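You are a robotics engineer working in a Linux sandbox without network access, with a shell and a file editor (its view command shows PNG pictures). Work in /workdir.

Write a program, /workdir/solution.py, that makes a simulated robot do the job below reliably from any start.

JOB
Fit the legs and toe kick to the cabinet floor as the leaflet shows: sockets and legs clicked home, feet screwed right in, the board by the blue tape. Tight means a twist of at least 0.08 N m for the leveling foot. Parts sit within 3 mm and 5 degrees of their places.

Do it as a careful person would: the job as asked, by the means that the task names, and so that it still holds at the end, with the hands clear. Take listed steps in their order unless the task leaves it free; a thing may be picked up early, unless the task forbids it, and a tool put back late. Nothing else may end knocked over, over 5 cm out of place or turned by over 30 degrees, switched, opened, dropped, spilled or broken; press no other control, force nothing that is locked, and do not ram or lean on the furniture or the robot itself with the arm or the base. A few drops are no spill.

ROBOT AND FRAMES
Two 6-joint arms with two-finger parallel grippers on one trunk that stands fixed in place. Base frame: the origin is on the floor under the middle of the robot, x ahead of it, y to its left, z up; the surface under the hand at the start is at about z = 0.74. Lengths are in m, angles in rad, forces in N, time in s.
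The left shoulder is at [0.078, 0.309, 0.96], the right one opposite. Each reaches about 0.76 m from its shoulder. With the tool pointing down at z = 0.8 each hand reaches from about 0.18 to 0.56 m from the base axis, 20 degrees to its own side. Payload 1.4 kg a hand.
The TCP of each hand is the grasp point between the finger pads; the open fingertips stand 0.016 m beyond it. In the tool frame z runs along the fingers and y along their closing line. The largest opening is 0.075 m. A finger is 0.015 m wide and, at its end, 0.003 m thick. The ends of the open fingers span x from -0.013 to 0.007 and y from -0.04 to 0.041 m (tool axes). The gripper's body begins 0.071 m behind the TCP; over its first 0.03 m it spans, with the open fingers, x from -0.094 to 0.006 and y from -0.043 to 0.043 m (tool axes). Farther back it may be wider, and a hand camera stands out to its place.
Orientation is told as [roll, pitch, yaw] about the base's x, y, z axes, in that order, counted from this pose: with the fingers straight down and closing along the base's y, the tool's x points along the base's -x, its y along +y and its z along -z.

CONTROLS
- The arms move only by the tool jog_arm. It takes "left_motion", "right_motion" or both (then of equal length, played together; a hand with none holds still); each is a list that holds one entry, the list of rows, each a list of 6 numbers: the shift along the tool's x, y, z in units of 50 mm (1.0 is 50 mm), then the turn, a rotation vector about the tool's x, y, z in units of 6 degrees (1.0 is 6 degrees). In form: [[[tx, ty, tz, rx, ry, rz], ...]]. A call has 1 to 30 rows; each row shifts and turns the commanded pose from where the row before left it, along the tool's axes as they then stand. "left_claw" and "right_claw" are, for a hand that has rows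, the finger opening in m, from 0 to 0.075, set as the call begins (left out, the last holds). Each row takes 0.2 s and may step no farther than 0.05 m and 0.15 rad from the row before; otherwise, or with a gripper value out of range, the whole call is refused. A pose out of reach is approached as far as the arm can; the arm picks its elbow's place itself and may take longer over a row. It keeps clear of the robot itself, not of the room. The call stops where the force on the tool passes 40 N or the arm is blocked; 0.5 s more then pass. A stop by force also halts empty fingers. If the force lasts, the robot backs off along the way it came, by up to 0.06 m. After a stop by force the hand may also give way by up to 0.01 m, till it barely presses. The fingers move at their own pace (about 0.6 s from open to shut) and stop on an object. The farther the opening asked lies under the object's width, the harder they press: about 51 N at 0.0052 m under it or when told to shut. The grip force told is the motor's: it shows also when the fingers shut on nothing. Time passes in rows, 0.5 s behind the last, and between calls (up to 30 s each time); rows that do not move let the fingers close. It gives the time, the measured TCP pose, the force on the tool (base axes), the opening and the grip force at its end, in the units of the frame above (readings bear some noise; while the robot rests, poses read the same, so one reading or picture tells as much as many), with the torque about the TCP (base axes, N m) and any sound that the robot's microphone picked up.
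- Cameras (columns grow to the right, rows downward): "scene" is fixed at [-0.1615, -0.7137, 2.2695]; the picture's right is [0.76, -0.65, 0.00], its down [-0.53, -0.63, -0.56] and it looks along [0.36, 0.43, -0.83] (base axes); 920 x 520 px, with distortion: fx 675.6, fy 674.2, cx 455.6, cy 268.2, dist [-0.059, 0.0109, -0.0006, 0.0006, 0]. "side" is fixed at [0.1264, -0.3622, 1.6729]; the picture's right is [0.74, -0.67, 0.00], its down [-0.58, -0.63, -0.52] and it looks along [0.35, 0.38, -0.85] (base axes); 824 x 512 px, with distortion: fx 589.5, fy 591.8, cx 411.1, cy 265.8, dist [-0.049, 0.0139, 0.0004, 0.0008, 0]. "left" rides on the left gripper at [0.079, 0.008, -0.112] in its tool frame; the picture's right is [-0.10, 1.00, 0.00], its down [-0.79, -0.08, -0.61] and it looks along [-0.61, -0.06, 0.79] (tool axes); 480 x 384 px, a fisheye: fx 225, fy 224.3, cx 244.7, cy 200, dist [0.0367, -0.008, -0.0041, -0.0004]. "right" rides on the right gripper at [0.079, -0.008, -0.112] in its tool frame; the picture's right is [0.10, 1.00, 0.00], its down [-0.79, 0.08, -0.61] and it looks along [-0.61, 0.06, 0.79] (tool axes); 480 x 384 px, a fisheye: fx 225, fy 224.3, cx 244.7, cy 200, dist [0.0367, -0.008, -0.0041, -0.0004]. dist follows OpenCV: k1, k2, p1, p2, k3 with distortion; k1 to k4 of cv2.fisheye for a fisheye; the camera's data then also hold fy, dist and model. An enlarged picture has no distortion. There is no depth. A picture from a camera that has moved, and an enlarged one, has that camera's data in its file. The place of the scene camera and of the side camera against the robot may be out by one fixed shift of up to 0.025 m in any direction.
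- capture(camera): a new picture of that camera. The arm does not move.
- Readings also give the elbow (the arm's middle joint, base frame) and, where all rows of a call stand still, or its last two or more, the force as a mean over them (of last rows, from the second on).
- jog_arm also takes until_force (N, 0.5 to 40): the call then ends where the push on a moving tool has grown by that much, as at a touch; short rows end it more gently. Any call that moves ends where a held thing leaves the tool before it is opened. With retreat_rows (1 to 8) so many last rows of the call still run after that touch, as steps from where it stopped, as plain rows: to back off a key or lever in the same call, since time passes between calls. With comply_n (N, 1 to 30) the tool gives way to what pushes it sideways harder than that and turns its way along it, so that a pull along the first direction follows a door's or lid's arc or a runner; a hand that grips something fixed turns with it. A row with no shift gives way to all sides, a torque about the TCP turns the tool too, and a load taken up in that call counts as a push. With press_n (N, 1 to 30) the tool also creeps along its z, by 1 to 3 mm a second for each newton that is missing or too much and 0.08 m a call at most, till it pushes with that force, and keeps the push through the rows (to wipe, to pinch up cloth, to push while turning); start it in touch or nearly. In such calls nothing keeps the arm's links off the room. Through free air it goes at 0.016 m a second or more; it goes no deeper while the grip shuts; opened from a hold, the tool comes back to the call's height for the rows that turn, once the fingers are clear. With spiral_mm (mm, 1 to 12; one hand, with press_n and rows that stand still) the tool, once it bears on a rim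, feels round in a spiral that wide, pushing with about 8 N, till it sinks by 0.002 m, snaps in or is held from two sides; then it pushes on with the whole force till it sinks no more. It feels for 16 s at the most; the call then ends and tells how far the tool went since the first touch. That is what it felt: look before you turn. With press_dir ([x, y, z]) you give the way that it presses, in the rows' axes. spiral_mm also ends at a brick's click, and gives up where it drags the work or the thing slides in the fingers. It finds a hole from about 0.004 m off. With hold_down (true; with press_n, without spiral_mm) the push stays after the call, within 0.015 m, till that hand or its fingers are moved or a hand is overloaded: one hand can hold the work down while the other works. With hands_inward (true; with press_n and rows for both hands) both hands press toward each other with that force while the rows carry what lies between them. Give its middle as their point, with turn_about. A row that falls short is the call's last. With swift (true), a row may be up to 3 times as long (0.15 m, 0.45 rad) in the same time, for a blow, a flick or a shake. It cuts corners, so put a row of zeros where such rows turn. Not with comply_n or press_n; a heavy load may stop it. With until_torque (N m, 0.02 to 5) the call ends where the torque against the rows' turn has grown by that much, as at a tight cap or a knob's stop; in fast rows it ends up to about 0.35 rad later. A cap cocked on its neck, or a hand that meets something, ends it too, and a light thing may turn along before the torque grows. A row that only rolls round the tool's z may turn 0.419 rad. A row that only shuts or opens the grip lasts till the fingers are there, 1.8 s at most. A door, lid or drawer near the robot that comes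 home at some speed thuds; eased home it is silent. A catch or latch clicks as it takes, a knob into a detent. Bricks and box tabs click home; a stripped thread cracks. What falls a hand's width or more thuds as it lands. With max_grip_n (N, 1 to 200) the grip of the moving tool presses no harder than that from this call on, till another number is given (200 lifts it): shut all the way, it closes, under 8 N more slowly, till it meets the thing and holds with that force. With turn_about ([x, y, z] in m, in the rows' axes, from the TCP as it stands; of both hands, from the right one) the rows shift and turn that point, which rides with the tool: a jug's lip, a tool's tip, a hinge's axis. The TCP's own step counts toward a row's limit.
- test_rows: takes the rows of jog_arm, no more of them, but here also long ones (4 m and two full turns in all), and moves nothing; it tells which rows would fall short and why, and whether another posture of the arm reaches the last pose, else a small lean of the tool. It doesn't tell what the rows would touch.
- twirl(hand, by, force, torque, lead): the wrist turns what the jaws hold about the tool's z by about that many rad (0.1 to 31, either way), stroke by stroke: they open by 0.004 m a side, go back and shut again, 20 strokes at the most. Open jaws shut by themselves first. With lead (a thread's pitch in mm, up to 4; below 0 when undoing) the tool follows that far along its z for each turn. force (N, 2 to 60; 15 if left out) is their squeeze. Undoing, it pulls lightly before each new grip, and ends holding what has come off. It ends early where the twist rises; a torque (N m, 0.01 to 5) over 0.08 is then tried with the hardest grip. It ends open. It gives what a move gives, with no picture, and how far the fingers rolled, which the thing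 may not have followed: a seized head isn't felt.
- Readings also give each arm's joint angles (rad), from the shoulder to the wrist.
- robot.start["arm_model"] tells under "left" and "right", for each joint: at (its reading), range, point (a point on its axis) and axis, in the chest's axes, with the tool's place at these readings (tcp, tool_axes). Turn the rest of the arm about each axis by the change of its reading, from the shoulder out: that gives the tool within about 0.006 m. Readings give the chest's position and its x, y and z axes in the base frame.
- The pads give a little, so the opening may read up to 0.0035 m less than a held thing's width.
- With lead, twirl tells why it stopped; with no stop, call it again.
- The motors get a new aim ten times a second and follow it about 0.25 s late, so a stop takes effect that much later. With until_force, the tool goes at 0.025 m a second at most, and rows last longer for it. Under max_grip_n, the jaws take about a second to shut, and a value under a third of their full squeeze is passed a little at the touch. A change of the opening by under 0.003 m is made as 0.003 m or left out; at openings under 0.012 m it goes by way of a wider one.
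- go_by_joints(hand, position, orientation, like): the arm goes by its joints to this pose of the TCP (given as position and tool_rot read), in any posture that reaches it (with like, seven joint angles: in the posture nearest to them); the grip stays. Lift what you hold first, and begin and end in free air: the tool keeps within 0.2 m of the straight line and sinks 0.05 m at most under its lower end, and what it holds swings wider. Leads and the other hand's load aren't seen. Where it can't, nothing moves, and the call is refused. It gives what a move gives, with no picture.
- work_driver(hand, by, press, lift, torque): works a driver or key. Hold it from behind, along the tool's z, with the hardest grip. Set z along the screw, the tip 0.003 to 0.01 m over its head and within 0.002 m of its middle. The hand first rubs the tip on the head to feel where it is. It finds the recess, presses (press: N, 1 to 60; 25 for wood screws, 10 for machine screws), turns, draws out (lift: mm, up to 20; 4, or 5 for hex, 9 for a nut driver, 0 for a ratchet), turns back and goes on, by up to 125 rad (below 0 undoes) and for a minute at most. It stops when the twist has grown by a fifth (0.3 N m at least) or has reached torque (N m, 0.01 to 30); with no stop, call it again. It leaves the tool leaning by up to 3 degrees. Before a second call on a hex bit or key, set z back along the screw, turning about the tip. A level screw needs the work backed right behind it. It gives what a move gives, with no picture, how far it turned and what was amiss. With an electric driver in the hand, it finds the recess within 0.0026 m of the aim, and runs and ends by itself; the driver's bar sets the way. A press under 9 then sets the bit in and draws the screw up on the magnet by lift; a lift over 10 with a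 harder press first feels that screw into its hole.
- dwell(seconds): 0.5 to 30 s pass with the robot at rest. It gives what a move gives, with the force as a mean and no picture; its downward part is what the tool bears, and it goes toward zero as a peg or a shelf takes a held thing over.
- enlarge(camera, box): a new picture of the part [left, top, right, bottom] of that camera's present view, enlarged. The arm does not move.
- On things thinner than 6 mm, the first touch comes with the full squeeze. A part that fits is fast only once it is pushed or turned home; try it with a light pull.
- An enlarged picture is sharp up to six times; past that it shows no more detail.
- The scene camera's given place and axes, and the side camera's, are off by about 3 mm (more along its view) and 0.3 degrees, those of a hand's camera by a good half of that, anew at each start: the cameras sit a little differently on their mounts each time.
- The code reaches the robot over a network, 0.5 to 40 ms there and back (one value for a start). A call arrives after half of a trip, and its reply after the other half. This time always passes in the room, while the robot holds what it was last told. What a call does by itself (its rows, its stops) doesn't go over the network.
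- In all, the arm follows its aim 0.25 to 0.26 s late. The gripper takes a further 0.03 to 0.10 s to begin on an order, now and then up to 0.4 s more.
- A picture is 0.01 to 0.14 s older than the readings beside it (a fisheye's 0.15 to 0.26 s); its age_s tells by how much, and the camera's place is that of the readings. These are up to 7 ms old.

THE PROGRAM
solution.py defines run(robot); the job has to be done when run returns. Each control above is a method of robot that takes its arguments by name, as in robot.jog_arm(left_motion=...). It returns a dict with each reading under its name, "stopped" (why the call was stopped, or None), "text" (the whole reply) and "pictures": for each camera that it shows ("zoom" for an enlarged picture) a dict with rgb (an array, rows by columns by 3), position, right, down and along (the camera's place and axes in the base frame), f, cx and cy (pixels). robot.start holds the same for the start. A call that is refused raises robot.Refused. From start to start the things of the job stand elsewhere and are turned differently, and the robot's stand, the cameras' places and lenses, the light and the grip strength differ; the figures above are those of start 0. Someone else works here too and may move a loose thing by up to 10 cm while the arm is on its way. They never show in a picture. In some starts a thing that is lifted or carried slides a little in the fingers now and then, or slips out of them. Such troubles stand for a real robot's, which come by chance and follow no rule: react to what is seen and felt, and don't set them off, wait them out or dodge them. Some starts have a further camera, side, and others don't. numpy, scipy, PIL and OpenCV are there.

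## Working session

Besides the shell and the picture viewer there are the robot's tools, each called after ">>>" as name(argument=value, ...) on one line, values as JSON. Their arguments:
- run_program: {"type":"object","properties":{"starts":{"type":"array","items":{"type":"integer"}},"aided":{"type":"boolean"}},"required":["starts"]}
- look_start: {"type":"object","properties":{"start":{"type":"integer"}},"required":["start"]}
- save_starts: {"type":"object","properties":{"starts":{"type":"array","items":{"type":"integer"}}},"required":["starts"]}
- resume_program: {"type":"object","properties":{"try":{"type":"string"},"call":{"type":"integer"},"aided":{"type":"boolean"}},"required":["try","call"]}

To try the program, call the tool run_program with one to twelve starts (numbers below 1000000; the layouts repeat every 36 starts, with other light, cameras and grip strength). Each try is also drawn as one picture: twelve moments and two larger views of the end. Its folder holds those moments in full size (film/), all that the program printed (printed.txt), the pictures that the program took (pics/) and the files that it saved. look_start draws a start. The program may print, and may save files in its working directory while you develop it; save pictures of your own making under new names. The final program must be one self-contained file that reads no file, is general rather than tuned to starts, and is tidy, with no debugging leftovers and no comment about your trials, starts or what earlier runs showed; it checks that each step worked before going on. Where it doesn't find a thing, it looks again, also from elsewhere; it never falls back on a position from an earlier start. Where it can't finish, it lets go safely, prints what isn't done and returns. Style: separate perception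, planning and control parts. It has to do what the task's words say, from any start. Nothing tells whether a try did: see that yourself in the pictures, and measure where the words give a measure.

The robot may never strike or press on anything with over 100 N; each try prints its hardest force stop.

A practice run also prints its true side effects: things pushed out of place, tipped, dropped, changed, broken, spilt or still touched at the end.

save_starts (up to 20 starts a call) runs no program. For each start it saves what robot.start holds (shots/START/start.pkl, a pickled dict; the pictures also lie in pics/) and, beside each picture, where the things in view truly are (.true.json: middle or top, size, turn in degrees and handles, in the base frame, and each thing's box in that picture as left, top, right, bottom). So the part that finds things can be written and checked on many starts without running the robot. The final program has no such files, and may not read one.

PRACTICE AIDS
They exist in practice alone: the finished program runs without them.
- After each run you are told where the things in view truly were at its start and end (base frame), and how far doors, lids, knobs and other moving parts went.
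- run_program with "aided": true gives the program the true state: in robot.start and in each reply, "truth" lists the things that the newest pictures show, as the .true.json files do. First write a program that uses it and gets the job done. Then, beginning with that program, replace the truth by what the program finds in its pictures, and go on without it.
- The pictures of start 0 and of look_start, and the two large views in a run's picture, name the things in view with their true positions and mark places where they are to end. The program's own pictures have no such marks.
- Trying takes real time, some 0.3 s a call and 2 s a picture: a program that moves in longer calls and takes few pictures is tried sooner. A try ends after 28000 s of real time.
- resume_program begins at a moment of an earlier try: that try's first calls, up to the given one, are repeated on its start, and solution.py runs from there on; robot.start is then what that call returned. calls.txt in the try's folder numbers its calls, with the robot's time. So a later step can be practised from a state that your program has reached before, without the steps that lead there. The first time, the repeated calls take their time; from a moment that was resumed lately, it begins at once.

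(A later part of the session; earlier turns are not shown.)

```bash
cd /workdir && cat src/e_job.py
```

```text
class Scout:
    """Moves the arms through free air and keeps the world model true with their cameras."""

    # Spots to look at, in the panel's frame, and the kinds of part that are laid out there.
    PART_SPOTS = [((-0.33, -0.04), (SOCKET, LEG)), ((-0.33, 0.18), (SOCKET, LEG)), ((0.35, -0.04), (FOOT, CLIP)), ((0.35, 0.18), (FOOT, CLIP))]
    # Looks that show an arm's errors: place along the panel, distance, and bearing, slant and roll in degrees.
    TRIAL_LOOKS = [(0.05, 0.42, 0, 30, 0), (0.1, 0.33, 35, 25, -35), (0.1, 0.33, -35, 25, 35), (0.12, 0.3, 0, 55, 0),
                   (0.1, 0.3, 20, 10, 70), (0.1, 0.3, -20, 10, -70), (0.14, 0.26, 0, 15, 0), (0.24, 0.3, 0, 35, 0)]

    def __init__(self, world, arms, planner):
        self.world, self.arms, self.planner = world, arms, planner

    def park(self, arm):
        if np.abs(arm.joints - PARKED).max() > 0.1:
            arm.travel(*self.planner.route(arm, PARKED, arm.width))

    def go(self, arm, joints, claw=None, alone=True, exact=True):
        """Bring an arm to these joint angles, or near them; the other one first gets out of the way."""
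        if self.world.panel:
            self.world.move_panel(level(self.world.panel.pose, PANEL_Z))
        for other in self.arms:
            if alone and other is not arm and not other.load:
                self.park(other)
        if not arm.travel(*self.planner.route(arm, joints, max(arm.width, claw or 0)), claw) and exact:
            raise Setback(f"the {arm.side} arm fell short of its goal")

    def look_at(self, point, distance, arms=None, alone=True, **wishes):
        """Bring the best placed free hand's camera to bear on a point; returns the arm and its view, or None twice."""
        choices = [(*self.planner.viewpoint(arm, point, distance, alone=alone, **wishes), arm) for arm in arms or self.arms if not arm.load]
        _, joints, arm = min(choices, key=lambda choice: choice[0])
        if joints is None:
            return None, None
        self.go(arm, joints, WIDEST, alone, exact=False)
        return arm, arm.view()

    def post_watcher(self, arm, point, distance, slant, hiders=()):
        """Have the other hand's camera look along the panel at a point where this arm works; returns that other arm."""
        watcher = next(other for other in self.arms if other is not arm)
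        outward = point - watcher.linkage.base
        along = self.world.panel.pose[:3, 0] * np.sign(self.world.panel.pose[:3, 0] @ (arm.linkage.base - watcher.linkage.base))
        hiders = [*hiders, *arm.body()] + [thing for thing in self.world.things() if thing.shape in (BOARD, LEAFLET, FOOT)]
        bearing = np.clip(wrap(np.arctan2(along[1], along[0]) - np.arctan2(outward[1], outward[0])), -60 * DEG, 60 * DEG)
        if not self.look_at(point, distance, [watcher], False, bearing=bearing, slant=slant, hiders=hiders)[1]:
            raise Setback(f"the {watcher.side} hand finds no place from which to watch")
        return watcher

    def on_panel(self, x, y, z=0.0):
        return apply(self.world.panel.pose, np.array([x, y, z]))

    # ---------------------------------------------------------------- the panel

    def find_panel(self):
        """Look over the table until the panel shows; returns the view and the sighting."""
        for slant, spot, arm in itertools.product((25, 40), [(0.42, 0.15), (0.42, -0.05), (0.42, 0.35)], self.arms):
            view = None if arm.load else self.look_at(np.r_[spot, PANEL_Z], 0.5, [arm], slant=slant * DEG)[1]
            if view:
                sightings = [locate(view, PANEL, guess, camera_doubt(view, place_of(guess), 15, 3) + doubt(8, 1.5))
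                             for guess in guess_panel(view)]
                best = max(sightings, key=lambda sighting: sighting.match * sighting.in_view)
                if best.good(0.6 if self.world.fitted else 0.7, 0.45):
                    return view, best
        raise Setback("the cabinet floor is not to be seen")

    def learn_arms(self):
        """Find the panel, and learn from looks at it where each hand truly is."""
        looks = [self.find_panel()]
        panel = self.world.panel = Thing(PANEL, calibrate(looks[0][1].pose, looks))
        self.guard_leaflet(panel.pose @ shift(0, 0.16, 0))
        for arm in sorted(self.arms, key=lambda arm: arm.linkage is not looks[0][0].linkage):
            side = np.sign(apply(inverse(panel.pose), arm.linkage.base)[0])
            for along, distance, *angles in self.TRIAL_LOOKS:
                wishes = dict(zip(("bearing", "slant", "roll"), np.array(angles) * DEG))
                view = self.look_at(self.on_panel(side * along, 0), distance, [arm], **wishes)[1]
                if view:
                    known = sum(seen.linkage is arm.linkage for seen, _ in looks)
                    unsure = camera_doubt(view, place_of(panel.pose), *((18, 4), (12, 2.5), (7, 1.5))[min(known, 2)])
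                    sighting = locate(view, PANEL, panel.pose, unsure)
                    if sighting.good(0.7, 0.3):
                        looks.append((view, sighting))
                        panel.pose = calibrate(panel.pose, looks)
            if sum(view.linkage is arm.linkage for view, _ in looks) < 3:
                raise Setback(f"the {arm.side} hand has too poor a view of the cabinet floor")

    def check_panel(self):
        """Look whether the panel has been moved, with the hands kept high."""
        with self.world.hands_over(0.12):
            arm, view = self.look_at(place_of(self.world.panel.pose), 0.42)
            if not view or not self.match_panel(arm, view):
                self.world.move_panel(self.find_panel()[1].pose)

    def in_the_way(self, arm, without=()):
        """The things that may hide something from an arm's camera."""
        for other in self.arms:
            if other.load:
                other.load.thing.pose = other.pose @ other.load.seat
        things = self.world.things() + [other.load.thing for other in self.arms if other.load]
        things += [part for other in self.arms if other is not arm for part in other.body()]
        return [thing for thing in things if thing not in without and thing.shape not in (PANEL, RACK, LEAFLET)]

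    def match_panel(self, arm, view):
        """Set the panel, with all that is fitted to it, where this view shows it; returns the sighting, or None."""
        guess, others = self.world.panel.pose, self.in_the_way(arm)
        for slide in (3, 14):
            unsure = camera_doubt(view, place_of(guess), 4, 0.8) + doubt((slide, slide, 0.1), (0.1, 0.1, slide / 4))
            sighting = locate(view, PANEL, guess, unsure, others)
            if sighting.good(0.62, 0.08):
                self.world.move_panel(sighting.pose)
                return sighting
        return None

    def sight_panel(self, arm, view):
        sighting = self.match_panel(arm, view)
        if not sighting:
            raise Setback("the cabinet floor is not where it was")
        return sighting

    # ---------------------------------------------------------------- the board and the leaflet

    def guard_leaflet(self, board_pose):
        """Keep the hands out of all the room behind the board in which the leaflet may stand."""
        self.world.fixtures = [thing for thing in self.world.fixtures if thing.shape is not LEAFLET] + [
            Thing(LEAFLET, level(board_pose, TABLE_Z) @ shift(x, 0.045, 0) @ LEAFLET_LEAN) for x in (-0.1, 0.1)]

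    def find_board(self):
        """Look for the board behind the panel, and else on it. It is measured against the panel."""
        self.world.loose = [thing for thing in self.world.loose if thing.shape is not BOARD]
        for distance, slant in ((0.42, 35), (0.5, 50), (0.35, 20)):
            arm, view = self.look_at(self.on_panel(0, 0.17), distance, slant=slant * DEG)
            if view and self.match_panel(arm, view):
                panel, others = self.world.panel.pose, self.in_the_way(arm)
                spots = itertools.product((0, -0.08, 0.08), (0.2, 0.16, 0.25, 0.3))
                guesses = [panel @ shift(x, y, TABLE_Z - PANEL_Z) for x, y in spots]
                for guess in guesses + [self.world.home(BOARD, None), panel] * bool(self.world.fitted):
                    sighting = locate(view, BOARD, guess, doubt((25, 18, 1), (0.7, 0.3, 5), panel), others)
                    if sighting.good(0.62, 0.25):
                        self.world.move_panel(level(panel, PANEL_Z))
                        self.world.loose.append(Thing(BOARD, self.world.panel.pose @ inverse(panel) @ sighting.pose))
                        return self.world.loose[-1]
        raise Setback("the board is not to be seen")

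    def find_leaflet(self, board):
        frame = level(board.pose, TABLE_Z)
        self.guard_leaflet(frame)
        view = self.look_at(apply(frame, np.array([0, 0.14, 0.15])), 0.55, slant=65 * DEG)[1]
        if view:
            unsure = doubt((18, 15, 2), (1.5, 0.4, 4), frame)
            best = max((locate(view, LEAFLET, frame @ shift(x, 0.06, 0) @ LEAFLET_LEAN, unsure, [board]) for x in np.arange(-0.16, 0.17, 0.04)),
                       key=lambda sighting: sighting.match * sighting.in_view ** 0.3)
            if best.good(0.55, 0.25):
                self.world.fixtures = [thing for thing in self.world.fixtures if thing.shape is not LEAFLET] + [Thing(LEAFLET, best.pose)]

    # ---------------------------------------------------------------- the small parts

    def survey(self):
        """Find everything that is laid out on the table."""
        self.world.loose = []
        self.find_leaflet(self.find_board())
        for spot, shapes in self.PART_SPOTS:
            self.look_over(self.on_panel(*spot), shapes)
        rack = find_rack(self.world.panel, self.world.at_hand(SOCKET))
        if rack is not None:
            self.world.fixtures += [Thing(RACK, rack), Thing(RACK, rack @ shift(RACK_SPAN, 0, 0))]
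        self.find_missing()
        self.world.ground = TABLE_Z

    def missing(self):
        held = [arm.load.thing.shape for arm in self.arms if arm.load]
        return [shape for shape in (SOCKET, LEG, FOOT, CLIP) if self.world.missing(shape) > held.count(shape)]

    def find_missing(self, rounds=2):
        """Look for parts that are not accounted for: where one was last seen, then everywhere, and again from other sides."""
        near, self.world.last_seen = self.world.last_seen, None
        spots = [self.on_panel(x, y) for (x, y), _ in self.PART_SPOTS] + [self.on_panel(x, y) for x in (-0.12, 0.12) for y in (-0.04, 0.18)]
        if near is not None:
            spots = [np.r_[near[:2], PANEL_Z]] + sorted(spots, key=lambda spot: np.linalg.norm(spot - near))
        with self.world.hands_over(0.08):
            for attempt, spot in itertools.product(range(rounds), spots):
                if self.missing():
                    bearing, slant = self.planner.random.uniform((-50, -10), (50, 45)) if attempt else (0, 22)
                    self.look_over(spot, self.missing(), bearing=bearing * DEG, slant=slant * DEG)

    def look_into(self, shape, hole):
        """See whether a part that was lost over its place stands in it."""
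        home, near = self.world.home(shape, hole), self.world.last_seen
        if not self.world.missing(shape) or near is not None and np.linalg.norm((near - place_of(home))[:2]) > 60 * MM:
            return
        arm, view = self.look_at(apply(home, shape.middle), 0.3, slant=45 * DEG)
        if view:
            self.sight_panel(arm, view)
            guess, others = self.world.home(shape, hole) @ shift(0, 0, 6 * MM), self.in_the_way(arm)
            zoom = arm.view(apply(guess, shape.middle), shape.radius + 30 * MM)
            sighting = locate(zoom, shape, guess, doubt((1.5, 1.5, 5), (3, 3, 12)), others)
            if sighting.good(0.7, 0.25) and has_colour(zoom, shape, sighting.pose, others):
                self.world.loose.append(Thing(shape, sighting.pose))

    def look_over(self, spot, shapes, **wishes):
        """Enlarge each blot of the right colour round a spot, and note the parts that are found."""
        arm, view = self.look_at(spot, 0.36, **wishes)
        for group in ((SOCKET, LEG), (FOOT,), (CLIP,)) if view else ():
            tried = []
            while len(tried) < 12 and set(group) & set(shapes) & set(self.missing()):
                others = self.in_the_way(arm)
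                known = others + [thing for thing in self.world.fixtures if thing.shape is LEAFLET and CLIP not in group]
                seeds = [seed for seed in blobs(view, group[0], spot, 0.25, known)
                         if self.on_table(seed) and all(np.linalg.norm(seed - old) > 18 * MM for old in tried)]
                if not seeds:
                    break
                tried.append(seeds[0])
                support = self.world.support(seeds[0])
                seed = view.on_plane(view.project(seeds[0]), support + 22 * MM)
                zoom = arm.view(seed, 0.085)
                thing = identify(zoom, group, seed, support, others)
                if thing and thing.shape in self.missing() and all(np.linalg.norm(thing.middle - other.middle) > 25 * MM for other in others):
                    self.world.loose.append(thing)
                    if not thing.ends_known:
                        tell_ends(zoom, thing, others)

    def on_table(self, point):
        x, y, _ = apply(inverse(self.world.panel.pose), point)
        return -0.56 < x < 0.62 and -0.26 < y < 0.44

    def sight(self, arm, thing, again=False):
        """Measure a loose thing anew, with less doubt if that is done again. If it is gone, strike it off."""
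        shape, others, millimetres = thing.shape, self.in_the_way(arm, [thing]), 2.0 if again else 4.0
        view = arm.view(thing.middle, shape.radius + 25 * MM)
        unsure = camera_doubt(view, thing.middle, millimetres, 0.6) + doubt((millimetres, millimetres, 0.5), (0.6, 0.6, millimetres))
        sighting = locate(view, shape, thing.pose, unsure, others)
        if sighting.match < 0.7 and (not again or sighting.match < 0.5):
            other = identify(view, [shape], thing.middle, self.world.support(thing.middle), others, sighting.match + 0.15)
            if other:
                thing.pose, thing.ends_known = other.pose, other.ends_known
                raise Setback(f"a {shape.name} lies otherwise than it seemed")
        strayed = np.linalg.norm(apply(sighting.pose, shape.middle) - thing.middle) > 12 * MM
        if not sighting.good(0.65 if strayed else 0.5, 0.1) or strayed and not has_colour(view, shape, sighting.pose, others):
            self.world.lose(thing)
            raise Setback(f"a {shape.name} is not where it was")
        thing.pose = sighting.pose
        if not thing.ends_known:
            tell_ends(view, thing, others)

    def learn_ends(self, leg):
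        """Look along a leg until it shows which of its ends is open."""
        axis = leg.pose[:3, 2]
        for aside, slant in itertools.product((0, 25, -25), (50, 35, 65)):
            if not leg.ends_known:
                arm = min(self.arms, key=lambda arm: np.linalg.norm(leg.middle - arm.linkage.base))
                bearing = wrap(2 * (np.arctan2(axis[1], axis[0]) - np.arctan2(*(leg.middle - arm.linkage.base)[1::-1]))) / 2
                if self.look_at(leg.middle, 0.26, [arm], bearing=bearing + aside * DEG, slant=slant * DEG)[1]:
                    self.sight(arm, leg)

    # ---------------------------------------------------------------- the work in hand

    def sight_load(self, arm, margin, view=None):
        """Measure how the held part sits between the fingers; returns whether the view shows it.

        It keeps its seat unless another one fits the picture better by the margin.
        """
        load, shape = arm.load, arm.load.thing.shape
        others, guess = self.in_the_way(arm, [load.thing]), arm.pose @ load.seat
        view = view or arm.view(load.thing.middle, shape.radius + 15 * MM)

        def unsure(slide):
            spin = doubt(0.1, (0.1, 0.1, 4 * slide), guess)
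            return doubt((2.5 * slide, min(1.5, 3 * slide), 2.5 * slide), (slide, 4 * slide, slide), arm.pose) + spin

        best = refine(view, shape, guess, guess, unsure(0.12 if margin else 0.6), others)
        if margin:
            best.pose = guess
        for slide, lead in ((1, margin + 0.04), (3.5, max(margin, 0.25))):
            if best.match + best.detail + lead < 1.95:
                other = locate(view, shape, guess, unsure(slide), others)
                if other.match + other.detail > max(best.match + best.detail + lead, 1.25):
                    best = other
        if best.good(0.55, 0.08):
            load.seat, load.thing.pose = inverse(arm.pose) @ best.pose, best.pose
        return best.good(0.55, 0.08)

    def sight_fitted(self, arm, view, thing, lean=1.0, rise=0.3, spin=0.1):
        """Measure a fitted part, which may lean about its hole, stand high or be turned by so many degrees and millimetres."""
        unsure = pivot_doubt((thing.middle - place_of(self.world.panel.pose)) * UP, (1, 1, rise), (lean, lean, spin)) + doubt(0.5, 0.05)
        sighting = locate(view, thing.shape, thing.pose, unsure, self.in_the_way(arm, [thing]))
        if sighting.good(0.5, 0.05):
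            thing.pose = sighting.pose
        return sighting.good(0.5, 0.05)

    def gauge(self, arm, hole, lean):
        """Measure the held part and what is to take it, which may lean by so many degrees; returns the part's home."""
        shape = arm.load.thing.shape
        panel = self.sight_panel(arm, arm.view())
        home = self.world.home(shape, hole)
        top, bottom = apply(arm.load.thing.pose, 2 * shape.middle[2] * UP), apply(home, (DEPTH[shape] - 20 * MM) * UP)
        zoom = arm.view((top + bottom) / 2, np.linalg.norm(top - bottom) / 2 + 35 * MM)
        self.sight_load(arm, 0.4, zoom)
        if shape is SOCKET:
            closer = refine(zoom, PANEL, panel.pose, panel.pose, panel.covariance, self.in_the_way(arm))
            if closer.good(0.6, 0):
                self.world.move_panel(closer.pose)
            return self.world.home(shape, hole)
        receiver = self.world.fitted[RECEIVER[shape], hole]
        receiver.pose = self.world.home(receiver.shape, hole)
        self.sight_fitted(arm, zoom, receiver, lean)
        home = home @ turn("z", CLIP_LEAD)
        return spun_like(receiver.pose @ shift(0, 0, HOME_HEIGHT[shape] - HOME_HEIGHT[receiver.shape]), home)

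    def height_of_fitted(self, arm, shape, hole, rise=3.0):
        """Measure a part in its place; returns how far it stands over its home, or None if it is not seen there."""
        thing = self.world.fitted[shape, hole]
        self.sight_panel(arm, arm.view())
        before = thing.pose
        if not self.sight_fitted(arm, arm.view(thing.middle, shape.radius + 25 * MM), thing, 1.2, rise, 3.0):
            return None
        if shape.round:
            thing.pose = spun_like(thing.pose, before)
        return apply(inverse(self.world.home(shape, hole)), thing.middle)[2] - shape.middle[2]

    def check_clicked(self):
        """After a pop, look which of the parts that were clicked in has come out."""
        for arm in self.arms:
            arm.pops = 0
        for hole in HOLES:
            shape = next((shape for shape in (LEG, SOCKET) if (shape, hole) in self.world.fitted), None)
            arm = shape and (FOOT, hole) not in self.world.fitted and self.look_at(self.world.fitted[shape, hole].middle, 0.3, slant=45 * DEG)[0]
            if arm:
                height = self.height_of_fitted(arm, shape, hole)
                if height is None or height > 2.5 * MM:
                    self.world.unfit(shape, hole)

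    def clip_turn(self, watcher, hole):
        """The clockwise angle that takes a fitted clip to its home; None if its channel is hidden."""
        self.sight_panel(watcher, watcher.view())
        clip, home = self.world.fitted[CLIP, hole], self.world.home(CLIP, hole)
        zoom = watcher.view(apply(home, CLIP.middle), 75 * MM)
        pose = find_channel(zoom, home, self.in_the_way(watcher, [clip]))
        if pose is None:
            return None
        clip.pose = pose
        self.sight_fitted(watcher, zoom, clip, lean=0.3, spin=4)
        return yaw_of(inverse(home) @ clip.pose)

    def gauge_board(self, board, eyes, unsure):
        """Measure the board against the panel with these arms' cameras; returns whether it was made out.

        The pose that the last of them sees is noted.
        """
        local, seen = inverse(self.world.panel.pose) @ board.pose, False
        for eye in eyes:
            view = eye.view(self.on_panel(0, 0.06, 0.03), 0.27) if eye is not eyes[-1] else eye.view()
            self.sight_panel(eye, view)
            sighting = locate(view, BOARD, self.world.panel.pose @ local, unsure, self.in_the_way(eye, [board]))
            if sighting.good(0.5, 0.05):
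                local, unsure, seen = inverse(self.world.panel.pose) @ sighting.pose, sighting.covariance + doubt(0.4, 0.1), True
        board.pose = self.world.panel.pose @ local
        return seen

    def gauge_left_board(self, board, eyes):
        """Measure the board that has been let go in its channels; returns the twist by which it is off its home, or None."""
        home = self.world.home(BOARD, None)
        board.pose = home @ shift(0, 0.5 * MM, 0) @ turn("x", -4 * DEG)
        if not self.gauge_board(board, eyes, pivot_doubt(BOARD.middle, (1.5, 0.8, 0.7), (4, 0.2, 0.2), home)):
            return None
        middle = shift(*BOARD.middle)
        return twist_between(middle, inverse(self.world.home(BOARD, None)) @ board.pose @ middle)

    def watch_board(self, arm):
        return self.post_watcher(arm, self.on_panel(0, 0.11, 0.04), 0.5, 55 * DEG)

    def gauge_held_board(self, arm, watcher, tip=0.0):
        """Measure the held board with the other hand's camera and then with the holding hand's own; returns its home.

        It may have tipped in the fingers by so many degrees.
        """
        load, board = arm.load, arm.load.thing
        self.sight_panel(arm, arm.view())
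        board.pose = arm.pose @ load.seat
        unsure = doubt((8, 4, 5), (2, 2.5, 1), board.pose) + pivot_doubt(board.middle - place_of(arm.pose), 0, (0, tip, 0), board.pose)
        if not self.gauge_board(board, [watcher, arm], unsure):
            raise Setback("the board in the hand can't be made out")
        load.seat = inverse(arm.pose) @ board.pose
        return self.world.home(BOARD, None)
```

```bash
cd /workdir && sed -n 1,235p src/b_see.py
```

```text
# ======================================================================================
# Perception
# ======================================================================================


def picture_pose(picture):
    """The pose of a picture's camera, as the robot reads it."""
    pose = shift(*picture["position"])
    pose[:3, :3] = Rotation.from_matrix(np.c_[picture["right"], picture["down"], picture["along"]]).as_matrix()
    return pose


class View:
    """A picture from a hand camera; mount is the camera's pose in the tool frame."""

    def __init__(self, picture, linkage, mount, opening):
        self.linkage, self.mount = linkage, mount
        self.joints = linkage.backward(picture_pose(picture) @ inverse(mount))
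        self.rgb = np.asarray(picture["rgb"], np.float32)
        self.log = np.log(self.rgb + 10)
        self.focal = np.array([picture["f"], picture.get("fy") or picture["f"]])
        self.centre = np.array([picture["cx"], picture["cy"]])
        self.fisheye = picture["dist"] if picture.get("model") == "fisheye" else None
        self.size = np.array(self.rgb.shape[1::-1])
        self.update_pose()
        self.open = self._open_pixels(opening)

    def update_pose(self):
        self.pose = self.linkage.camera_pose(self.joints, self.mount)
        self.eye = place_of(self.pose)

    def _bent(self, angle):
        return angle * np.polyval([*self.fisheye[::-1], 1.0], angle ** 2)

    def pixels_of(self, local):
        if self.fisheye is None:
            return self.centre + self.focal * local[..., :2] / np.maximum(local[..., 2:], 1e-3)
        off_axis = np.hypot(local[..., 0], local[..., 1]) + 1e-12
        angle = np.minimum(np.arctan2(off_axis, local[..., 2]), 1.5)
        return self.centre + self.focal * local[..., :2] * (self._bent(angle) / off_axis)[..., None]

    def project(self, points):
        return self.pixels_of((points - self.eye) @ self.pose[:3, :3])

    def on_plane(self, pixels, height):
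        """Where the rays of these pixels meet a level plane."""
        flat = (np.asarray(pixels, float) - self.centre) / self.focal
        if self.fisheye is not None:
            angles = np.linspace(0, 1.5, 150)
            flat = unit(flat) * np.tan(np.interp(np.linalg.norm(flat, axis=-1, keepdims=True), self._bent(angles), angles))
        rays = np.concatenate([flat, np.ones_like(flat[..., :1])], -1) @ self.pose[:3, :3].T
        return self.eye + rays * (height - self.eye[2]) / np.minimum(rays[..., 2:], -1e-3)

    def scale(self, point):
        """Pixels per metre at a point."""
        return self.focal[0] / np.linalg.norm(point - self.eye)

    def fill(self, mask, pixels, value):
        hull = cv2.convexHull(np.clip(pixels, -4000, 4000).round().astype(np.int32))
        cv2.fillConvexPoly(mask, hull, value)

    def _open_pixels(self, opening):
        """Mask of the pixels that show neither the robot's hand nor the rim of the lens."""
        mask = np.zeros(self.rgb.shape[:2], np.uint8)
        mask[3:-3, 3:-3] = 1
        if self.fisheye is not None:
            mask &= cv2.circle(np.zeros_like(mask), tuple(int(c) for c in self.centre), int(1.1 * self.focal[0]), 1, -1)
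        bodies = [HAND_BODY.corners()]
        for side, outline in itertools.product((-1, 1), (FINGER[:4], FINGER[2:6], FINGER[4:])):
            x, z, thickness = outline.T
            bodies.append(np.vstack([np.c_[x, side * (opening / 2 + out), z] for out in (0 * x, thickness)]))
        for corners in bodies:
            padded = (corners[:, None] + 2.5 * MM * np.vstack([np.eye(3), -np.eye(3)])).reshape(-1, 3)
            spans = (corners[:, None] + corners[None]).reshape(-1, 3) / 2
            self.fill(mask, self.pixels_of(apply(inverse(self.mount), np.vstack([padded, spans]))), 0)
        return mask.astype(np.float32)

    def meets(self, points, thing, margin):
        """The multiple of the way to each point at which the sight meets a thing, swollen by the margin."""
        rays, entries = points - self.eye, np.full(len(points), np.inf)
        near = np.linalg.norm(np.cross(unit(rays), thing.middle - self.eye), axis=1) < thing.shape.radius + 2 * margin
        if near.any():
            entries[near] = thing.shape.entry(apply(inverse(thing.pose), self.eye), rays[near] @ thing.pose[:3, :3], -margin)
        return entries

    def shows(self, points, others=(), tints=None):
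        """Which points are in the picture, not hidden by the hand or the others, and not seen against those tints."""
        seen = sample(self.open, self.project(points)) > 0.5
        for thing in others:
            seen &= self.meets(points, thing, 1 * MM) > (9.0 if np.array_equal(thing.shape.tints, tints) else 0.985)
        return seen


def sample(image, pixels):
    """Image values at an array of pixel places; zero outside the image."""
    if pixels.size == 0:
        return np.zeros(pixels.shape[:-1] + image.shape[2:])
    grid = pixels.reshape(-1, pixels.shape[-2] if pixels.ndim > 1 else 1, 2).astype(np.float32)
    return cv2.remap(image, grid, None, cv2.INTER_LINEAR).reshape(pixels.shape[:-1] + image.shape[2:])


class Outline:
    """The edges of a shape that a view should show, and how they move in it when the shape moves."""

    def __init__(self, view, shape, pose, others=()):
        eye = apply(inverse(pose), view.eye)
        edges = np.vstack([shape.edges] + [self._flanks(solid, eye, shape.spacing) for solid in shape.solids if solid.round])
        rays = edges[:, :3] - eye
        if shape.flat:
            side = edges[:, 2] * (np.cross(edges[:, 3:], UP) * rays).sum(1) * view.focal[0] / (rays ** 2).sum(1)
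            seen = (edges[:, 2] == 0) | (side > 3)  # a lower edge shows where the side over it is some pixels wide
        else:
            seen = shape.entry(eye, rays, 0.3 * MM) > 1
        seen &= np.linalg.norm(np.cross(edges[:, 3:], unit(rays)), axis=1) > 0.2
        self.expected = np.count_nonzero(seen)
        seen &= view.shows(apply(pose, edges[:, :3]), others, shape.tints)
        edges, rays = edges[seen], rays[seen]
        across = np.cross(edges[:, 3:], UP) if shape.flat else unit(np.cross(edges[:, 3:], rays))
        if shape.flat:
            self.border = np.ones(len(edges), bool)
        else:
            ahead, behind = (np.isfinite(shape.entry(eye, rays + side * 1.2 * MM * across)) for side in (1, -1))
            self.border = ahead != behind
            across[ahead & ~behind] *= -1
        self.view, self.shape = view, shape
        self.points, self.tangents, self.across = edges[:, :3], edges[:, 3:], across
        self.move_to(pose)

    @staticmethod
    def _flanks(solid, eye, spacing):
        """The two lines along which the sight grazes a cylinder."""
        radius, (bottom, top) = solid.half[0] / MM, (solid.middle[2] + np.array([-1, 1]) * solid.half[2]) / MM
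        spread = np.arccos(min(1.0, solid.half[0] / (np.hypot(*eye[:2]) + 1e-9)))
        feet = [radius * np.array([np.cos(a), np.sin(a)]) for a in np.arctan2(eye[1], eye[0]) + np.array([-spread, spread])]
        return np.vstack([line((*foot, bottom), (*foot, top), spacing) for foot in feet])[:None if spread > 0.2 else 0]

    def move_to(self, pose):
        """Project the edges anew; flow tells how their pixels follow a twist about the shape's middle."""
        points, rotation = apply(pose, self.points), pose[:3, :3]
        self.pixels = self.view.project(points)
        slope = np.stack([self.view.project(points + 1e-5 * axis) - self.pixels for axis in np.eye(3)], -1) / 1e-5
        tangents = unit(np.einsum("nij,nj->ni", slope, self.tangents @ rotation.T))
        self.normals = tangents[:, ::-1] * [1, -1]
        self.normals *= np.sign(np.einsum("ni,nij,nj->n", self.normals, slope, self.across @ rotation.T))[:, None]
        levers = points - apply(pose, self.shape.middle)
        self.flow = np.concatenate([slope, np.cross(levers[:, None], slope)], -1)
        self.normal_flow = np.einsum("ni,nij->nj", self.normals, self.flow)


@dataclass
class Sighting:
    pose: np.ndarray
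    covariance: np.ndarray
    match: float  # share of the edges in view, or of the border alone, that the picture bears out
    detail: float  # that share of all those edges
    in_view: float  # share of the edges that nothing hides

    def good(self, match=0.55, in_view=0.25):
        return self.match >= match and self.in_view >= in_view


def doubt(millimetres, degrees, frame=np.eye(4)):
    """Covariance of a twist from its standard deviations along and about a frame's axes."""
    axes = np.kron(np.eye(2), frame[:3, :3])
    sizes = np.r_[np.broadcast_to(millimetres, 3) * MM, np.broadcast_to(degrees, 3) * DEG]
    return axes @ np.diag(sizes ** 2) @ axes.T


def search(view, shape, pose, covariance, others=(), rounds=7, count=500):
    """Coarse pose: draw poses round the guess and close in on those whose border has the most contrast."""
    outline = Outline(view, shape, pose, others)
    if np.count_nonzero(outline.border) < 10:
        return pose, 0.0
    random = np.random.default_rng(0)
    tinted = view.log @ shape.tints.T
    scale = view.scale(apply(pose, shape.middle))
    reaches = np.maximum(np.array([1.3, shape.spacing * (4.8 if shape.flat else 1.6)]) * MM * scale, [1.5, 2.0])
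    information, spread, total, best = inverse(covariance), 2.0 * covariance, np.zeros(6), 0.0
    for _ in range(rounds):
        used = np.flatnonzero(outline.border)
        used = used[::1 + len(used) // 160]
        twists = random.standard_normal((count, 6)) @ np.linalg.cholesky(spread).T
        twists[0] = 0
        reach = np.clip(0.7 * np.sqrt(np.mean((twists @ outline.normal_flow[used].T) ** 2)), *reaches)
        image = np.atleast_3d(cv2.blur(tinted, (2 * int(0.7 * reach) + 1,) * 2))
        pixels = outline.pixels[used] + (twists @ outline.flow[used].reshape(-1, 6).T).reshape(count, -1, 2)
        inner, outer = pixels - reach * outline.normals[used], pixels + reach * outline.normals[used]
        contrast = np.tanh(1.3 * (sample(image, inner) - sample(image, outer)).max(-1))
        scores = (contrast * sample(view.open, inner) * sample(view.open, outer)).mean(1)
        order = np.argsort(0.004 * np.einsum("ni,ij,nj->n", twists + total, information, twists + total) - scores)
        elite = twists[order[:count // 16]]
        step, best = elite[:len(elite) // 3].mean(0), scores[order[0]]
        spread = 1.3 * (elite - step).T @ (elite - step) / len(elite) + 0.04 * spread
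        pose, total = moved(pose, step, apply(pose, shape.middle)), total + step
        outline.move_to(pose)
    return pose, float(best)


def find_edges(view, outline, reach):
    """Offset along each normal to the best edge within reach, and how clear that edge is."""
    steps = np.arange(-reach - 3, reach + 3.01, 0.5)
    colours = sample(view.rgb, outline.pixels[:, None] + steps[:, None] * outline.normals[:, None]) + 10
    light = colours ** 1.6
    slope = np.linalg.norm(gaussian_filter1d(light, 1.6, axis=1, order=1), axis=2)
    change = gaussian_filter1d(np.log(colours), 1.6, axis=1, order=1) * 5
    contrast = np.where(outline.border[:, None], outline.shape.contrast(-change), 1.2 * np.linalg.norm(change, axis=2))
    peaks = np.zeros(slope.shape, bool)
    peaks[:, 1:-1] = (slope[:, 1:-1] >= slope[:, :-2]) & (slope[:, 1:-1] > slope[:, 2:])
    merit = peaks * (np.abs(steps) <= reach) * np.clip(contrast, 0, 0.8) * (1 - 0.5 * (steps / reach) ** 2)
    rows, best = np.arange(len(merit)), np.clip(merit.argmax(1), 1, len(steps) - 2)
    before, at, after = (slope[rows, best + k] for k in (-1, 0, 1))
    offsets = steps[best] + 0.25 * np.clip((before - after) / np.minimum(before - 2 * at + after, -1e-6), -1, 1)
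    return offsets, np.clip((merit[rows, best] - 0.08) / 0.2, 0, 1)


def refine(view, shape, pose, guess, covariance, others=()):
    """Exact pose: fit the shape's edges to those of the picture, starting near them."""
    information = inverse(covariance)
    grain = max(0.6, 0.35 * MM * view.scale(apply(pose, shape.middle)))
    centred = shift(*shape.middle)
    for width in (4.0, 2.5, 1.6, 1.0, 1.0):
        outline = Outline(view, shape, pose, others)
        if np.count_nonzero(outline.border) < 10:
            return Sighting(guess, covariance, 0.0, 0.0, 0.0)
        offsets, clear = find_edges(view, outline, round(2 * width * grain) + 1)
        trust = 1 / (1 + clear.sum() / (40 if shape.flat else 12)) / grain ** 2  # neighbouring points err alike
        flow, strayed, twist = outline.normal_flow, twist_between(guess @ centred, pose @ centred), np.zeros(6)
        for _ in range(4):
            misses = offsets - flow @ twist
            weights = trust * clear * np.where(outline.border, 1, 0.6) / (1 + (misses / (width * grain)) ** 2) ** 2
            normal = flow.T @ (flow * weights[:, None]) + information
            twist = np.linalg.solve(normal, flow.T @ (weights * offsets) - information @ strayed)
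        pose = moved(pose, twist, apply(pose, shape.middle))
```

```bash
cd /workdir && grep -n "def " src/c_plan.py | tr '\n' ';' | cut -c1-2500; echo; sed -n '/def board_lean/,/def stroke/p' src/c_plan.py | head -120; cat dev_b.py; cat dev_c.py; cat dv.sh; cat lg.sh
```

```text
12:def grasp_pose(height, pitch, depth, spin=0.0):;25:    def __init__(self, shape, bands, pitches):;56:def squared(thing):;64:def spun_like(pose, model):;91:def opening_for(width, tight=False):;98:def link_balls(linkage, joints):;106:    def __init__(self, world, arms):;110:    def clearance(self, arm, joints, opening, without=(), load=None, limit=40 * MM, alone=False):;149:    def pose_costs(self, arm, tools, opening, rise, without=(), reserve=1.0):;167:    def roomy_costs(self, arm, tools, width, rise, without=(), reserve=1.0):;175:    def press_costs(arm, tools, home):;181:    def grasp_costs(self, arm, thing, pose, rise, tight=False):;194:    def stages(self, thing, lying=False):;209:    def next_move(self, things, home, shuffle=0.0):;217:        def table(thing, pose, rise, tight=False):;246:    def spin_for(self, arm, goal, rise, pressed=False):;257:    def resting_place(self, arm):;268:    def stroke(self, foot):;283:    def rake(self, things):;311:    def panel_pull(self):;334:    def board_move(self, board, home):;360:    def board_lean(self, arm):;370:    def above(arm, tool, rise):;376:    def route(self, arm, goal, opening):;380:        def lifted(joints, rise, pull):;389:        def weigh(vias):;415:    def viewpoint(self, arm, point, distance, bearing=0.0, slant=25 * DEG, roll=0.0, hiders=(), alone=True):;

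    def board_lean(self, arm):
        """The least lean against its home with which the arm can put in the board that it holds."""
        leans = turn("x", np.arange(-8, 8.1, 0.5) * DEG)
        tools = self.world.home(BOARD, None) @ leans @ inverse(arm.load.seat)
        costs = self.pose_costs(arm, tools, LEAVING_OPENING, DEPTH[BOARD] + 8 * MM, reserve=0.5) + (leans[:, 2, 1] / (1.5 * DEG)) ** 2
        if np.isinf(costs.min()):
            raise Setback("the board sits awry in the hand")
        return leans[costs.argmin()]

    @staticmethod
    def above(arm, tool, rise):
        """The tool's pose, raised by as much of the rise as the arm can."""
        poses = shift(0, 0, np.linspace(0, rise, 12)) @ tool
        slack = arm.linkage.slack(arm.linkage.read_joints(poses))
        return poses[np.flatnonzero(slack >= min(SLACK / 2, slack[0]))[-1]]

    def route(self, arm, goal, opening):
        """Joint angles along a free way from where the arm is to the goal's joint angles, with the gaps on it."""
        linkage, start = arm.linkage, arm.joints

        def lifted(joints, rise, pull):
            pose = linkage.forward(joints)
            inward = unit((linkage.base - place_of(pose)) * [1, 1, 0])
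            for extra in np.arange(0, 0.13, 0.02):
                result = linkage.backward(shift(*(rise * UP + (pull + extra) * inward)) @ pose)
                if linkage.slack(result) > min(SLACK, linkage.slack(joints)):
                    return result
            return joints

        def weigh(vias):
            corners = np.array([start, *vias, goal])
            way = np.vstack([np.linspace(a, b, 2 + int(np.abs(b - a).max() / 0.06 + 60 * np.linalg.norm(
                place_of(linkage.forward(a)) - place_of(linkage.forward(b)))), endpoint=False) for a, b in zip(corners, corners[1:])] + [goal])
            gaps = self.clearance(arm, way, opening, load=arm.load)
            steps = np.linalg.norm(twist_between(linkage.forward(way[:-1]), linkage.forward(way[1:])) * [1, 1, 1, 0.12, 0.12, 0.12], axis=1)
            drops = np.maximum(place_of(linkage.forward(way[1:]) @ arm.load.seat)[:, 2] - TABLE_Z - 50 * MM, 0) if arm.load else 0.0
            tight = min(gaps[0] - 1.5 * MM, gaps[-1] - 1.5 * MM, 5 * MM) - gaps.min()
            return steps @ (1 + ((40 * MM - gaps[1:]) / (9 * MM)) ** 2 + drops / (12 * MM)) + (tight > 0) * (20 + 1000 * tight), way, gaps

        ways = [weigh([])]
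        if ways[0][2].min() < 35 * MM:
            lifts = [(0.02, 0), (0.045, 0), (0.08, 0), (0.13, 0), (0.08, 0.06), (0.16, 0.1)]
            ends = [[lifted(joints, *lift) for lift in lifts] for joints in (start, goal)]
            ways += [weigh([a, b]) for a, b in zip(*ends)] + [weigh([a]) for a in ends[0][:4] + ends[1][:4]]
            for _ in range(60):
                if min(way[0] for way in ways) < 20:
                    break
                a, b = (end[self.random.integers(len(lifts))] for end in ends)
                middle = np.clip((a + b) / 2 + self.random.normal(0, 0.35, 6), linkage.low(a) + SLACK, Linkage.HIGH - SLACK)
                ways.append(weigh([a, middle, b]))
        cost, way, gaps = min(ways, key=lambda way: way[0])
        if cost > 35:
            raise Setback(f"the {arm.side} arm has no free way")
        return way, gaps

    def viewpoint(self, arm, point, distance, bearing=0.0, slant=25 * DEG, roll=0.0, hiders=(), alone=True):
        """Joint angles from which the hand's camera shows the point clear of the fingers and of the hiders.

        The sight should run outward from the shoulder, turned by the bearing and slanted from the vertical.
        """
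        outward = np.arctan2(*(point - arm.linkage.base)[1::-1])
        wishes = np.array([bearing, slant, roll, distance])
        offsets = np.array(list(itertools.product(np.arange(-60, 61, 15) * DEG, np.arange(-24, 49, 8) * DEG,
                                                  np.arange(-40, 41, 20) * DEG, distance * np.array([-0.3, -0.15, 0, 0.15, 0.3, 0.5]))))
        bearings, slants, rolls, distances = (wishes + offsets).T
        cameras = (shift(*point) @ turn("z", outward + bearings) @ turn("y", -slants) @ FINGERS_DOWN @ turn("z", np.pi / 2 + rolls)
                   @ shift(0, 0, -distances) @ turn("x", -22 * DEG))
        joints = arm.linkage.read_joints(cameras @ inverse(arm.mount))
        costs = ((offsets / [45 * DEG, 20 * DEG, 40 * DEG, 0.25 * distance]) ** 2).sum(1)
        costs += 25 * np.maximum(Linkage.BEND + 0.75 - joints[:, 2], 0) ** 2
        for thing in [*hiders, self.world.fixtures[0]]:
            local = inverse(thing.pose)
            costs += 10 * (thing.shape.entry(apply(local, point), (place_of(cameras) - point) @ thing.pose[:3, :3], -10 * MM) < 1)
        able = np.flatnonzero(arm.linkage.slack(joints) > 1.5 * SLACK)
        able = able[np.argsort(costs[able])[:150]]
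        if len(able):
            gaps = self.clearance(arm, joints[able], WIDEST, load=arm.load, alone=alone)
            if gaps.max() > 25 * MM:
                best = able[np.argmax(gaps > 25 * MM)]
                return costs[best], joints[best]
        return np.inf, None
@guarded
def run(robot):
    job=setup(robot);G['cap']=1100
    try:
        if job.persist(job.prepare):
            for t in job.world.loose: log(brief(t),t.ends_known)
            log('panel',mm(place_of(job.world.panel.pose)),'%.1f'%(yaw_of(job.world.panel.pose)/DEG),[mm(a.linkage.errors[8:11]) for a in job.arms],len([t for t in job.world.fixtures if t.shape is LEAFLET]))
            G['verbose']=1;checkpoint(job,'room');job.TRIES=4
            globals()['CLIP_LEAD']=0.0
            if job.persist(job.make_room) and all(job.persist(job.fit,sh,h) for sh in(SOCKET,CLIP) for h in CLIP_HOLES):
                W=job.world
                for sh in (LEG,FOOT):
                    for h in HOLES: W.fitted[sh,h]=Thing(sh,W.home(sh,h))
                job.persist(job.fit_board)
        if not job.persist(job.withdraw): job.give_up()
    finally: finish(job)
MANNERS=[(0,0,5),(0.5,0,5),(0.5,0.5,5),(1,0,5),(1,0.5,5),(0.5,0.3,3),(0,0.5,3),(0.5,-0.5,3),(0,1,5),(1,1,5),(1.5,0.5,5),(0.5,0.5,8)]
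def rt(job,w):
    w.view();T=G['spy'].truth;T=T['things'] if isinstance(T,dict) else T
    f=[t for t in T if t['name']=='cabinet floor'][0];P=shift(*f['centre'][:2],PANEL_Z)@turn('z',f['yaw']*DEG)
    def near(n): return sorted([(apply(inverse(P),np.array(t['centre']))/MM,t) for t in T if t['name']==n and abs(apply(inverse(P),np.array(t['centre']))[0])<.17 and abs(apply(inverse(P),np.array(t['centre']))[1]-.1)<.05],key=lambda x:x[0][0])
    S=near('leg socket');C=near('toe kick clip');B=near('toe kick board');o=np.mean([p for p,_ in S],0)*[1,1,0]-[0,78,0] if len(S)==2 else np.zeros(3)
    return ([(*(p-o).round(1),t['tilt']) for p,t in B],[(round(p[1]-s[1],1),round(p[2]),t['tilt'],round(wrap((t['yaw']-f['yaw'])*DEG)/DEG)) for (p,t),(s,_) in zip(C,S)])
def leave_board(self,nudge,watcher):
    arm,load=nudge.arm,nudge.arm.load;job=G['job'];R=[];checkpoint(job,'seated');G['verbose']=0
    order=np.random.default_rng(G['spy'].n).permutation(len(MANNERS))
    for count,k in enumerate(order):
        if count: self.regrip_board(arm,load)
        ok=1
        try: self.stand_board(nudge,watcher,*MANNERS[k])
        except Setback as e: log('SB',e);ok=0
        at=twist_between(np.eye(4),inverse(self.world.home(BOARD,None))@arm.linkage.true_pose(arm.joints)@load.seat);F=arm.force@self.world.panel.pose[:3,:3]
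        held=rt(job,watcher)
        arm.play([],claw=LEAVING_OPENING,rest=10);arm.load=None;miss=None
        with suppress(Setback): miss=self.scout.gauge_left_board(load.thing,[watcher,arm])
        t=rt(job,watcher);R.append(dict(manner=MANNERS[k],ok=ok,at=at,F=F,held=held,miss=miss,truth=t));pickle.dump(R,open('trials.pkl','wb'))
        log('TRIAL',MANNERS[k],mm(at[:3])+dg(at[3:]),held,'->',None if miss is None else mm(miss[:3])+dg(miss[3:]),t)
    self.world.fitted[BOARD,None]=load.thing
    arm.steer(self.over(arm,arm.pose,load.thing),step=6*MM)
Fitter.leave_board=leave_board
#!/bin/bash
cd /workdir; ./mk.sh; cat sol.py dev_head.py dev_main.py $1 > solution.py; python -c "import solution"
#!/bin/bash
# lg.sh run from to [see]
f=$(ls -d /workdir/runs/$1*|head -1)/log.txt
if [ -z "$4" ]; then awk -v a=$2 -v b=$3 '$1>=a && $1<=b' $f | grep -v -e " see " -e "CHECKP" -e back_off; else awk -v a=$2 -v b=$3 '$1>=a && $1<=b' $f; fi | sed -E 's/^ *([0-9]+) +[0-9.]+ +/\1 /; s/the force on the tool changed.*\| None/force/; s/^([0-9]+) ! .*(force)/\1 !\2/; s/ +/ /g; s/F\[ /F[/' | sed -E "s/socket\(/s(/g; s/leg\(/l(/g; s/foot\(/f(/g; s/clip\(/c(/g; s/cabinet floor/panel/; s/height_of_load/hgt/" | cut -c1-150
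```

```bash
cd /workdir && sed -n 235,262p src/b_see.py; sed -n 308,360p src/c_plan.py; ls runs | tail -22 | tr '\n' ' '; grep -n "take_board\|insert_board\|gauge_held\|Setback" runs/039_start15*/log.txt | head -30 | cut -c1-190
```

```text
        pose = moved(pose, twist, apply(pose, shape.middle))
    hits = (np.abs(offsets - flow @ twist) < 1.6 * grain) & (clear > 0.4)
    plain = outline.points[:, 2] == 0 if shape.flat else outline.border
    return Sighting(pose, inverse(normal), max(hits[plain].sum() / max(plain.sum(), 1), hits.mean()), hits.mean(), len(hits) / outline.expected)


def locate(view, shape, guess, covariance, others=()):
    """Where a thing is that should be near the guess."""
    starts = [search(view, shape, guess, covariance, others)[0], guess]
    sightings = [refine(view, shape, starts[0], guess, covariance, others)]
    if sightings[0].detail < 0.97 if shape.flat else sightings[0].match < 0.85:
        starts[0] = search(view, shape, guess, 2 * covariance, others, rounds=9, count=1200)[0]
        sightings += [refine(view, shape, start, guess, covariance, others) for start in starts]
    return max(sightings, key=lambda sighting: (sighting.match + sighting.detail) * min(sighting.in_view, 0.5) ** 0.3)


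def carried(lever):
    """The matrix that takes a twist about one point to the same twist about a point that lies the lever away."""
    matrix = np.eye(6)
    matrix[:3, 3:] = np.cross(np.eye(3), lever).T
    return matrix


def pivot_doubt(lever, millimetres, degrees, frame=np.eye(4)):
    """Covariance of a thing's twist when it may shift, and turn about a pivot from which it lies the lever away."""
    return carried(lever) @ doubt(millimetres, degrees, frame) @ carried(lever).T


            raise Setback(f"a {things[0].shape.name} is out of reach")
        return best[1:]

    def panel_pull(self):
        """An arm, the pose in which its shut fingers hook the panel, and the shift that brings the board's place well within reach.

        None where the panel is near enough as it lies, or has no room to move.
        """
        panel = self.world.panel
        across = panel.pose[:3, 1]
        far = min((place_of(self.world.home(BOARD, None)) - arm.linkage.base for arm in self.arms), key=np.linalg.norm) @ across
        others = np.vstack([apply(thing.pose, thing.shape.edges[:, :3]) for thing in self.world.things([panel])])
        lengths = [length for length in np.arange(min(far - 0.505, 38 * MM), 8 * MM, -5 * MM)
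                   if PANEL.distance(apply(inverse(shift(*-length * across) @ panel.pose), others)).min() > 8 * MM]
        best = (np.inf,)
        for arm in self.arms if lengths else ():
            bearing = np.arctan2(*(apply(panel.pose, np.array([0, 0.135, 0])) - arm.linkage.base)[1::-1])
            choices = np.array(list(itertools.product((-12, 0, 12), (145, 149, 153, 157), range(10, 56, 5), range(-90, 91, 30))))
            along, behind, pitch, roll = (choices * [MM, MM, DEG, DEG]).T
            tips = place_of(panel.pose @ shift(along, behind, -12 * MM))
            tools = shift(*tips.T) @ turn("z", bearing) @ turn("y", -pitch) @ FINGERS_DOWN @ shift(*-FINGERTIP) @ turn("z", roll)
            costs = self.pose_costs(arm, tools, 0.0, 25 * MM) + 100 * (behind - 0.145) + (pitch / (25 * DEG)) ** 2 + 40 * np.abs(along)
            if costs.min() < best[0]:
                best = costs.min(), arm, tools[costs.argmin()], -lengths[0] * across
        return best[1:] or None

    def board_move(self, board, home):
        """The board's move, and the skewed grasp with which it is first taken.

        Far out, the fingers can't stand parallel to the board: it is pinched askew, between the tip of one finger
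        and the pad of the other, and swings into line as it rises.
        """
        best, balls = (np.inf,), hand_balls(BOARD_OPENING)
        skews, leans = np.arange(-39, 40, 3) * DEG, np.arange(-8, 8.1, 1) * DEG
        depths = np.interp(np.abs(skews), [0, 20 * DEG], [30 * MM, 23 * MM])  # of the lower fingertip under the board's top
        pivots = shift(0, 0, 88 * MM - depths / 2)
        inward = shift(0, 0, (depths * np.cos(skews) - 12 * MM * np.abs(np.sin(skews))) / 2 - FINGERTIP[2])
        for arm, along, spin, pitch in itertools.product(self.arms, np.arange(-120, 121, 30) * MM, (0, np.pi), np.arange(-20, 61, 10) * DEG):
            hand = shift(along, 0, 0) @ grasp_pose(0, pitch, 0, spin)
            grasps, pinches = pivots @ hand @ inward, pivots @ turn("x", skews) @ hand @ inward
            takes = self.pose_costs(arm, board.pose @ pinches, BOARD_OPENING, 30 * MM, [board]) + (skews / (14 * DEG)) ** 2
            takes[(BOARD.distance(apply(pinches, balls[:, :3])) - balls[:, 3]).min(1) < 4 * MM] = np.inf
            if np.isfinite(takes.min()):
                grasp, goals = grasps[takes.argmin()], home @ turn("x", leans)
                puts = self.pose_costs(arm, goals @ grasp, LEAVING_OPENING, DEPTH[BOARD] + 8 * MM, [board]) + (leans / (2 * DEG)) ** 2
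                cost = puts.min() + takes.min() + (along / (35 * MM)) ** 2 + self.random.random() / 2
                if cost < best[0]:
                    best = cost, Move(cost, arm, board, grasp, 12 * MM, goals[puts.argmin()], True), pinches[takes.argmin()]
        if len(best) == 1:
            raise Setback("no way was found to bring the board to its place")
        return best[1:]

    def board_lean(self, arm):
033_start11 034_start11 035_start11 036_start11 037_start11 038_start11 039_start0 039_start1 039_start10 039_start11 039_start15 039_start18 039_start21 039_start23 039_start27 039_start28 039_start5 039_start6 040_start1 041_start11 042_start11 043_start11 180: 232  350.6 take_board left board@[672.5 167.3 783.7]/0 c15.4 lean20 al20 final
186: 247  378.0 insert_board left
193: 256  392.2     gauge_held_board > [-2.2 15.7 55.3][14.4 -0.7 -0.7] F[ 4.  1. -2.] T:board[-9.2 124.9 93.0] t18 y2
199: 260  396.9     gauge_held_board > [5.1 10.9 39.3][6.4 -0.8 0.1] F[ 4.  1. -0.] T:board[-1.2 124.0 79.0] t11 y2
205: 264  399.5     gauge_held_board > [6.5 6.8 30.5][6.6 2.0 0.3] F[5. 1. 0.] T:board[-3.1 122.0 74.0] t10 y3
211: 268  402.1     gauge_held_board > [-7.0 3.5 28.5][5.2 2.1 1.0] F[ 3.  1. -0.] T:board[-17.1 119.7 73.0] t9 y3
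218: 272  404.1     gauge_held_board > [-8.7 5.8 28.0][5.4 2.3 1.6] F[-1. -0. -2.] T:board[-18.1 119.7 72.0] t9 y3
224: 276  406.8     gauge_held_board > [-5.6 4.5 26.8][5.1 1.6 1.1] F[ 4.  0. -2.] T:board[-16.1 120.7 72.0] t8 y3
230: 280  409.3     gauge_held_board > [-0.1 5.8 32.0][5.7 0.9 0.7] F[ 4. -0. -2.] T:board[-12.1 120.8 79.0] t7 y2
236: 284  411.8     gauge_held_board > [-11.1 8.4 25.4][4.9 2.1 1.6] F[ 2.  0. -3.] T:board[-15.2 120.5 79.0] t7 y3
243: 288  413.8     gauge_held_board > [-18.4 6.3 28.0][4.8 4.8 2.8] F[-0.  0. -2.] T:board[-19.2 118.2 79.0] t7 y4
249: 292  416.8     gauge_held_board > [-7.2 10.0 26.6][6.0 1.7 1.6] F[ 7.  1. -3.] T:board[-7.4 121.8 78.0] t6 y2
259: 307  434.9     gauge_held_board > [-3.1 9.7 14.1][7.4 2.5 1.9] F[ 5.  0. -3.] T:board[-3.3 120.0 66.0] t9 y3
263: 326  462.1     gauge_held_board > [-3.9 6.3 -1.9][1.5 1.0 2.8] F[ 6. -1. -0.] T:board[-6.1 122.3 50.0] t3 y3
267: 345  488.4     gauge_held_board > [-3.2 7.7 -1.7][1.7 -0.2 2.5] F[ 6. -1. -1.] T:board[-6.6 122.3 49.0] t2 y3
271: 364  513.2     gauge_held_board > [-1.5 7.5 1.6][0.5 -0.4 2.3] F[-2. -2. -2.] T:board[-7.4 123.8 50.0] t2 y3
275: 383  538.8     gauge_held_board > [-5.8 6.7 1.2][-1.4 -0.4 2.5] F[ 4. -2. -3.] T:board[-11.0 124.2 49.0] t2 y3
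279: 402  564.1     gauge_held_board > [-6.8 4.7 1.9][-0.9 0.2 2.6] F[ 2. -2. -2.] T:board[-12.4 124.0 50.0] t1 y2
283: 421  590.8     gauge_held_board > [-11.5 4.0 4.7][-0.9 0.3 2.9] F[ 3. -2.  2.] T:board[-14.6 123.4 49.0] t1 y3
287: 440  621.1     gauge_held_board > [-8.3 3.8 6.2][-1.2 0.9 2.7] F[-2. -1.  3.] T:board[-10.6 123.2 49.0] t1 y3
291: 455  654.0 PRINT Setback: the board slipped out of the hand.
298: 468  679.4 PRINT Setback: the board is not to be seen.
305: 480  699.0 PRINT Setback: the board is not to be seen.
312: 492  718.9 PRINT Setback: the board is not to be seen.
```

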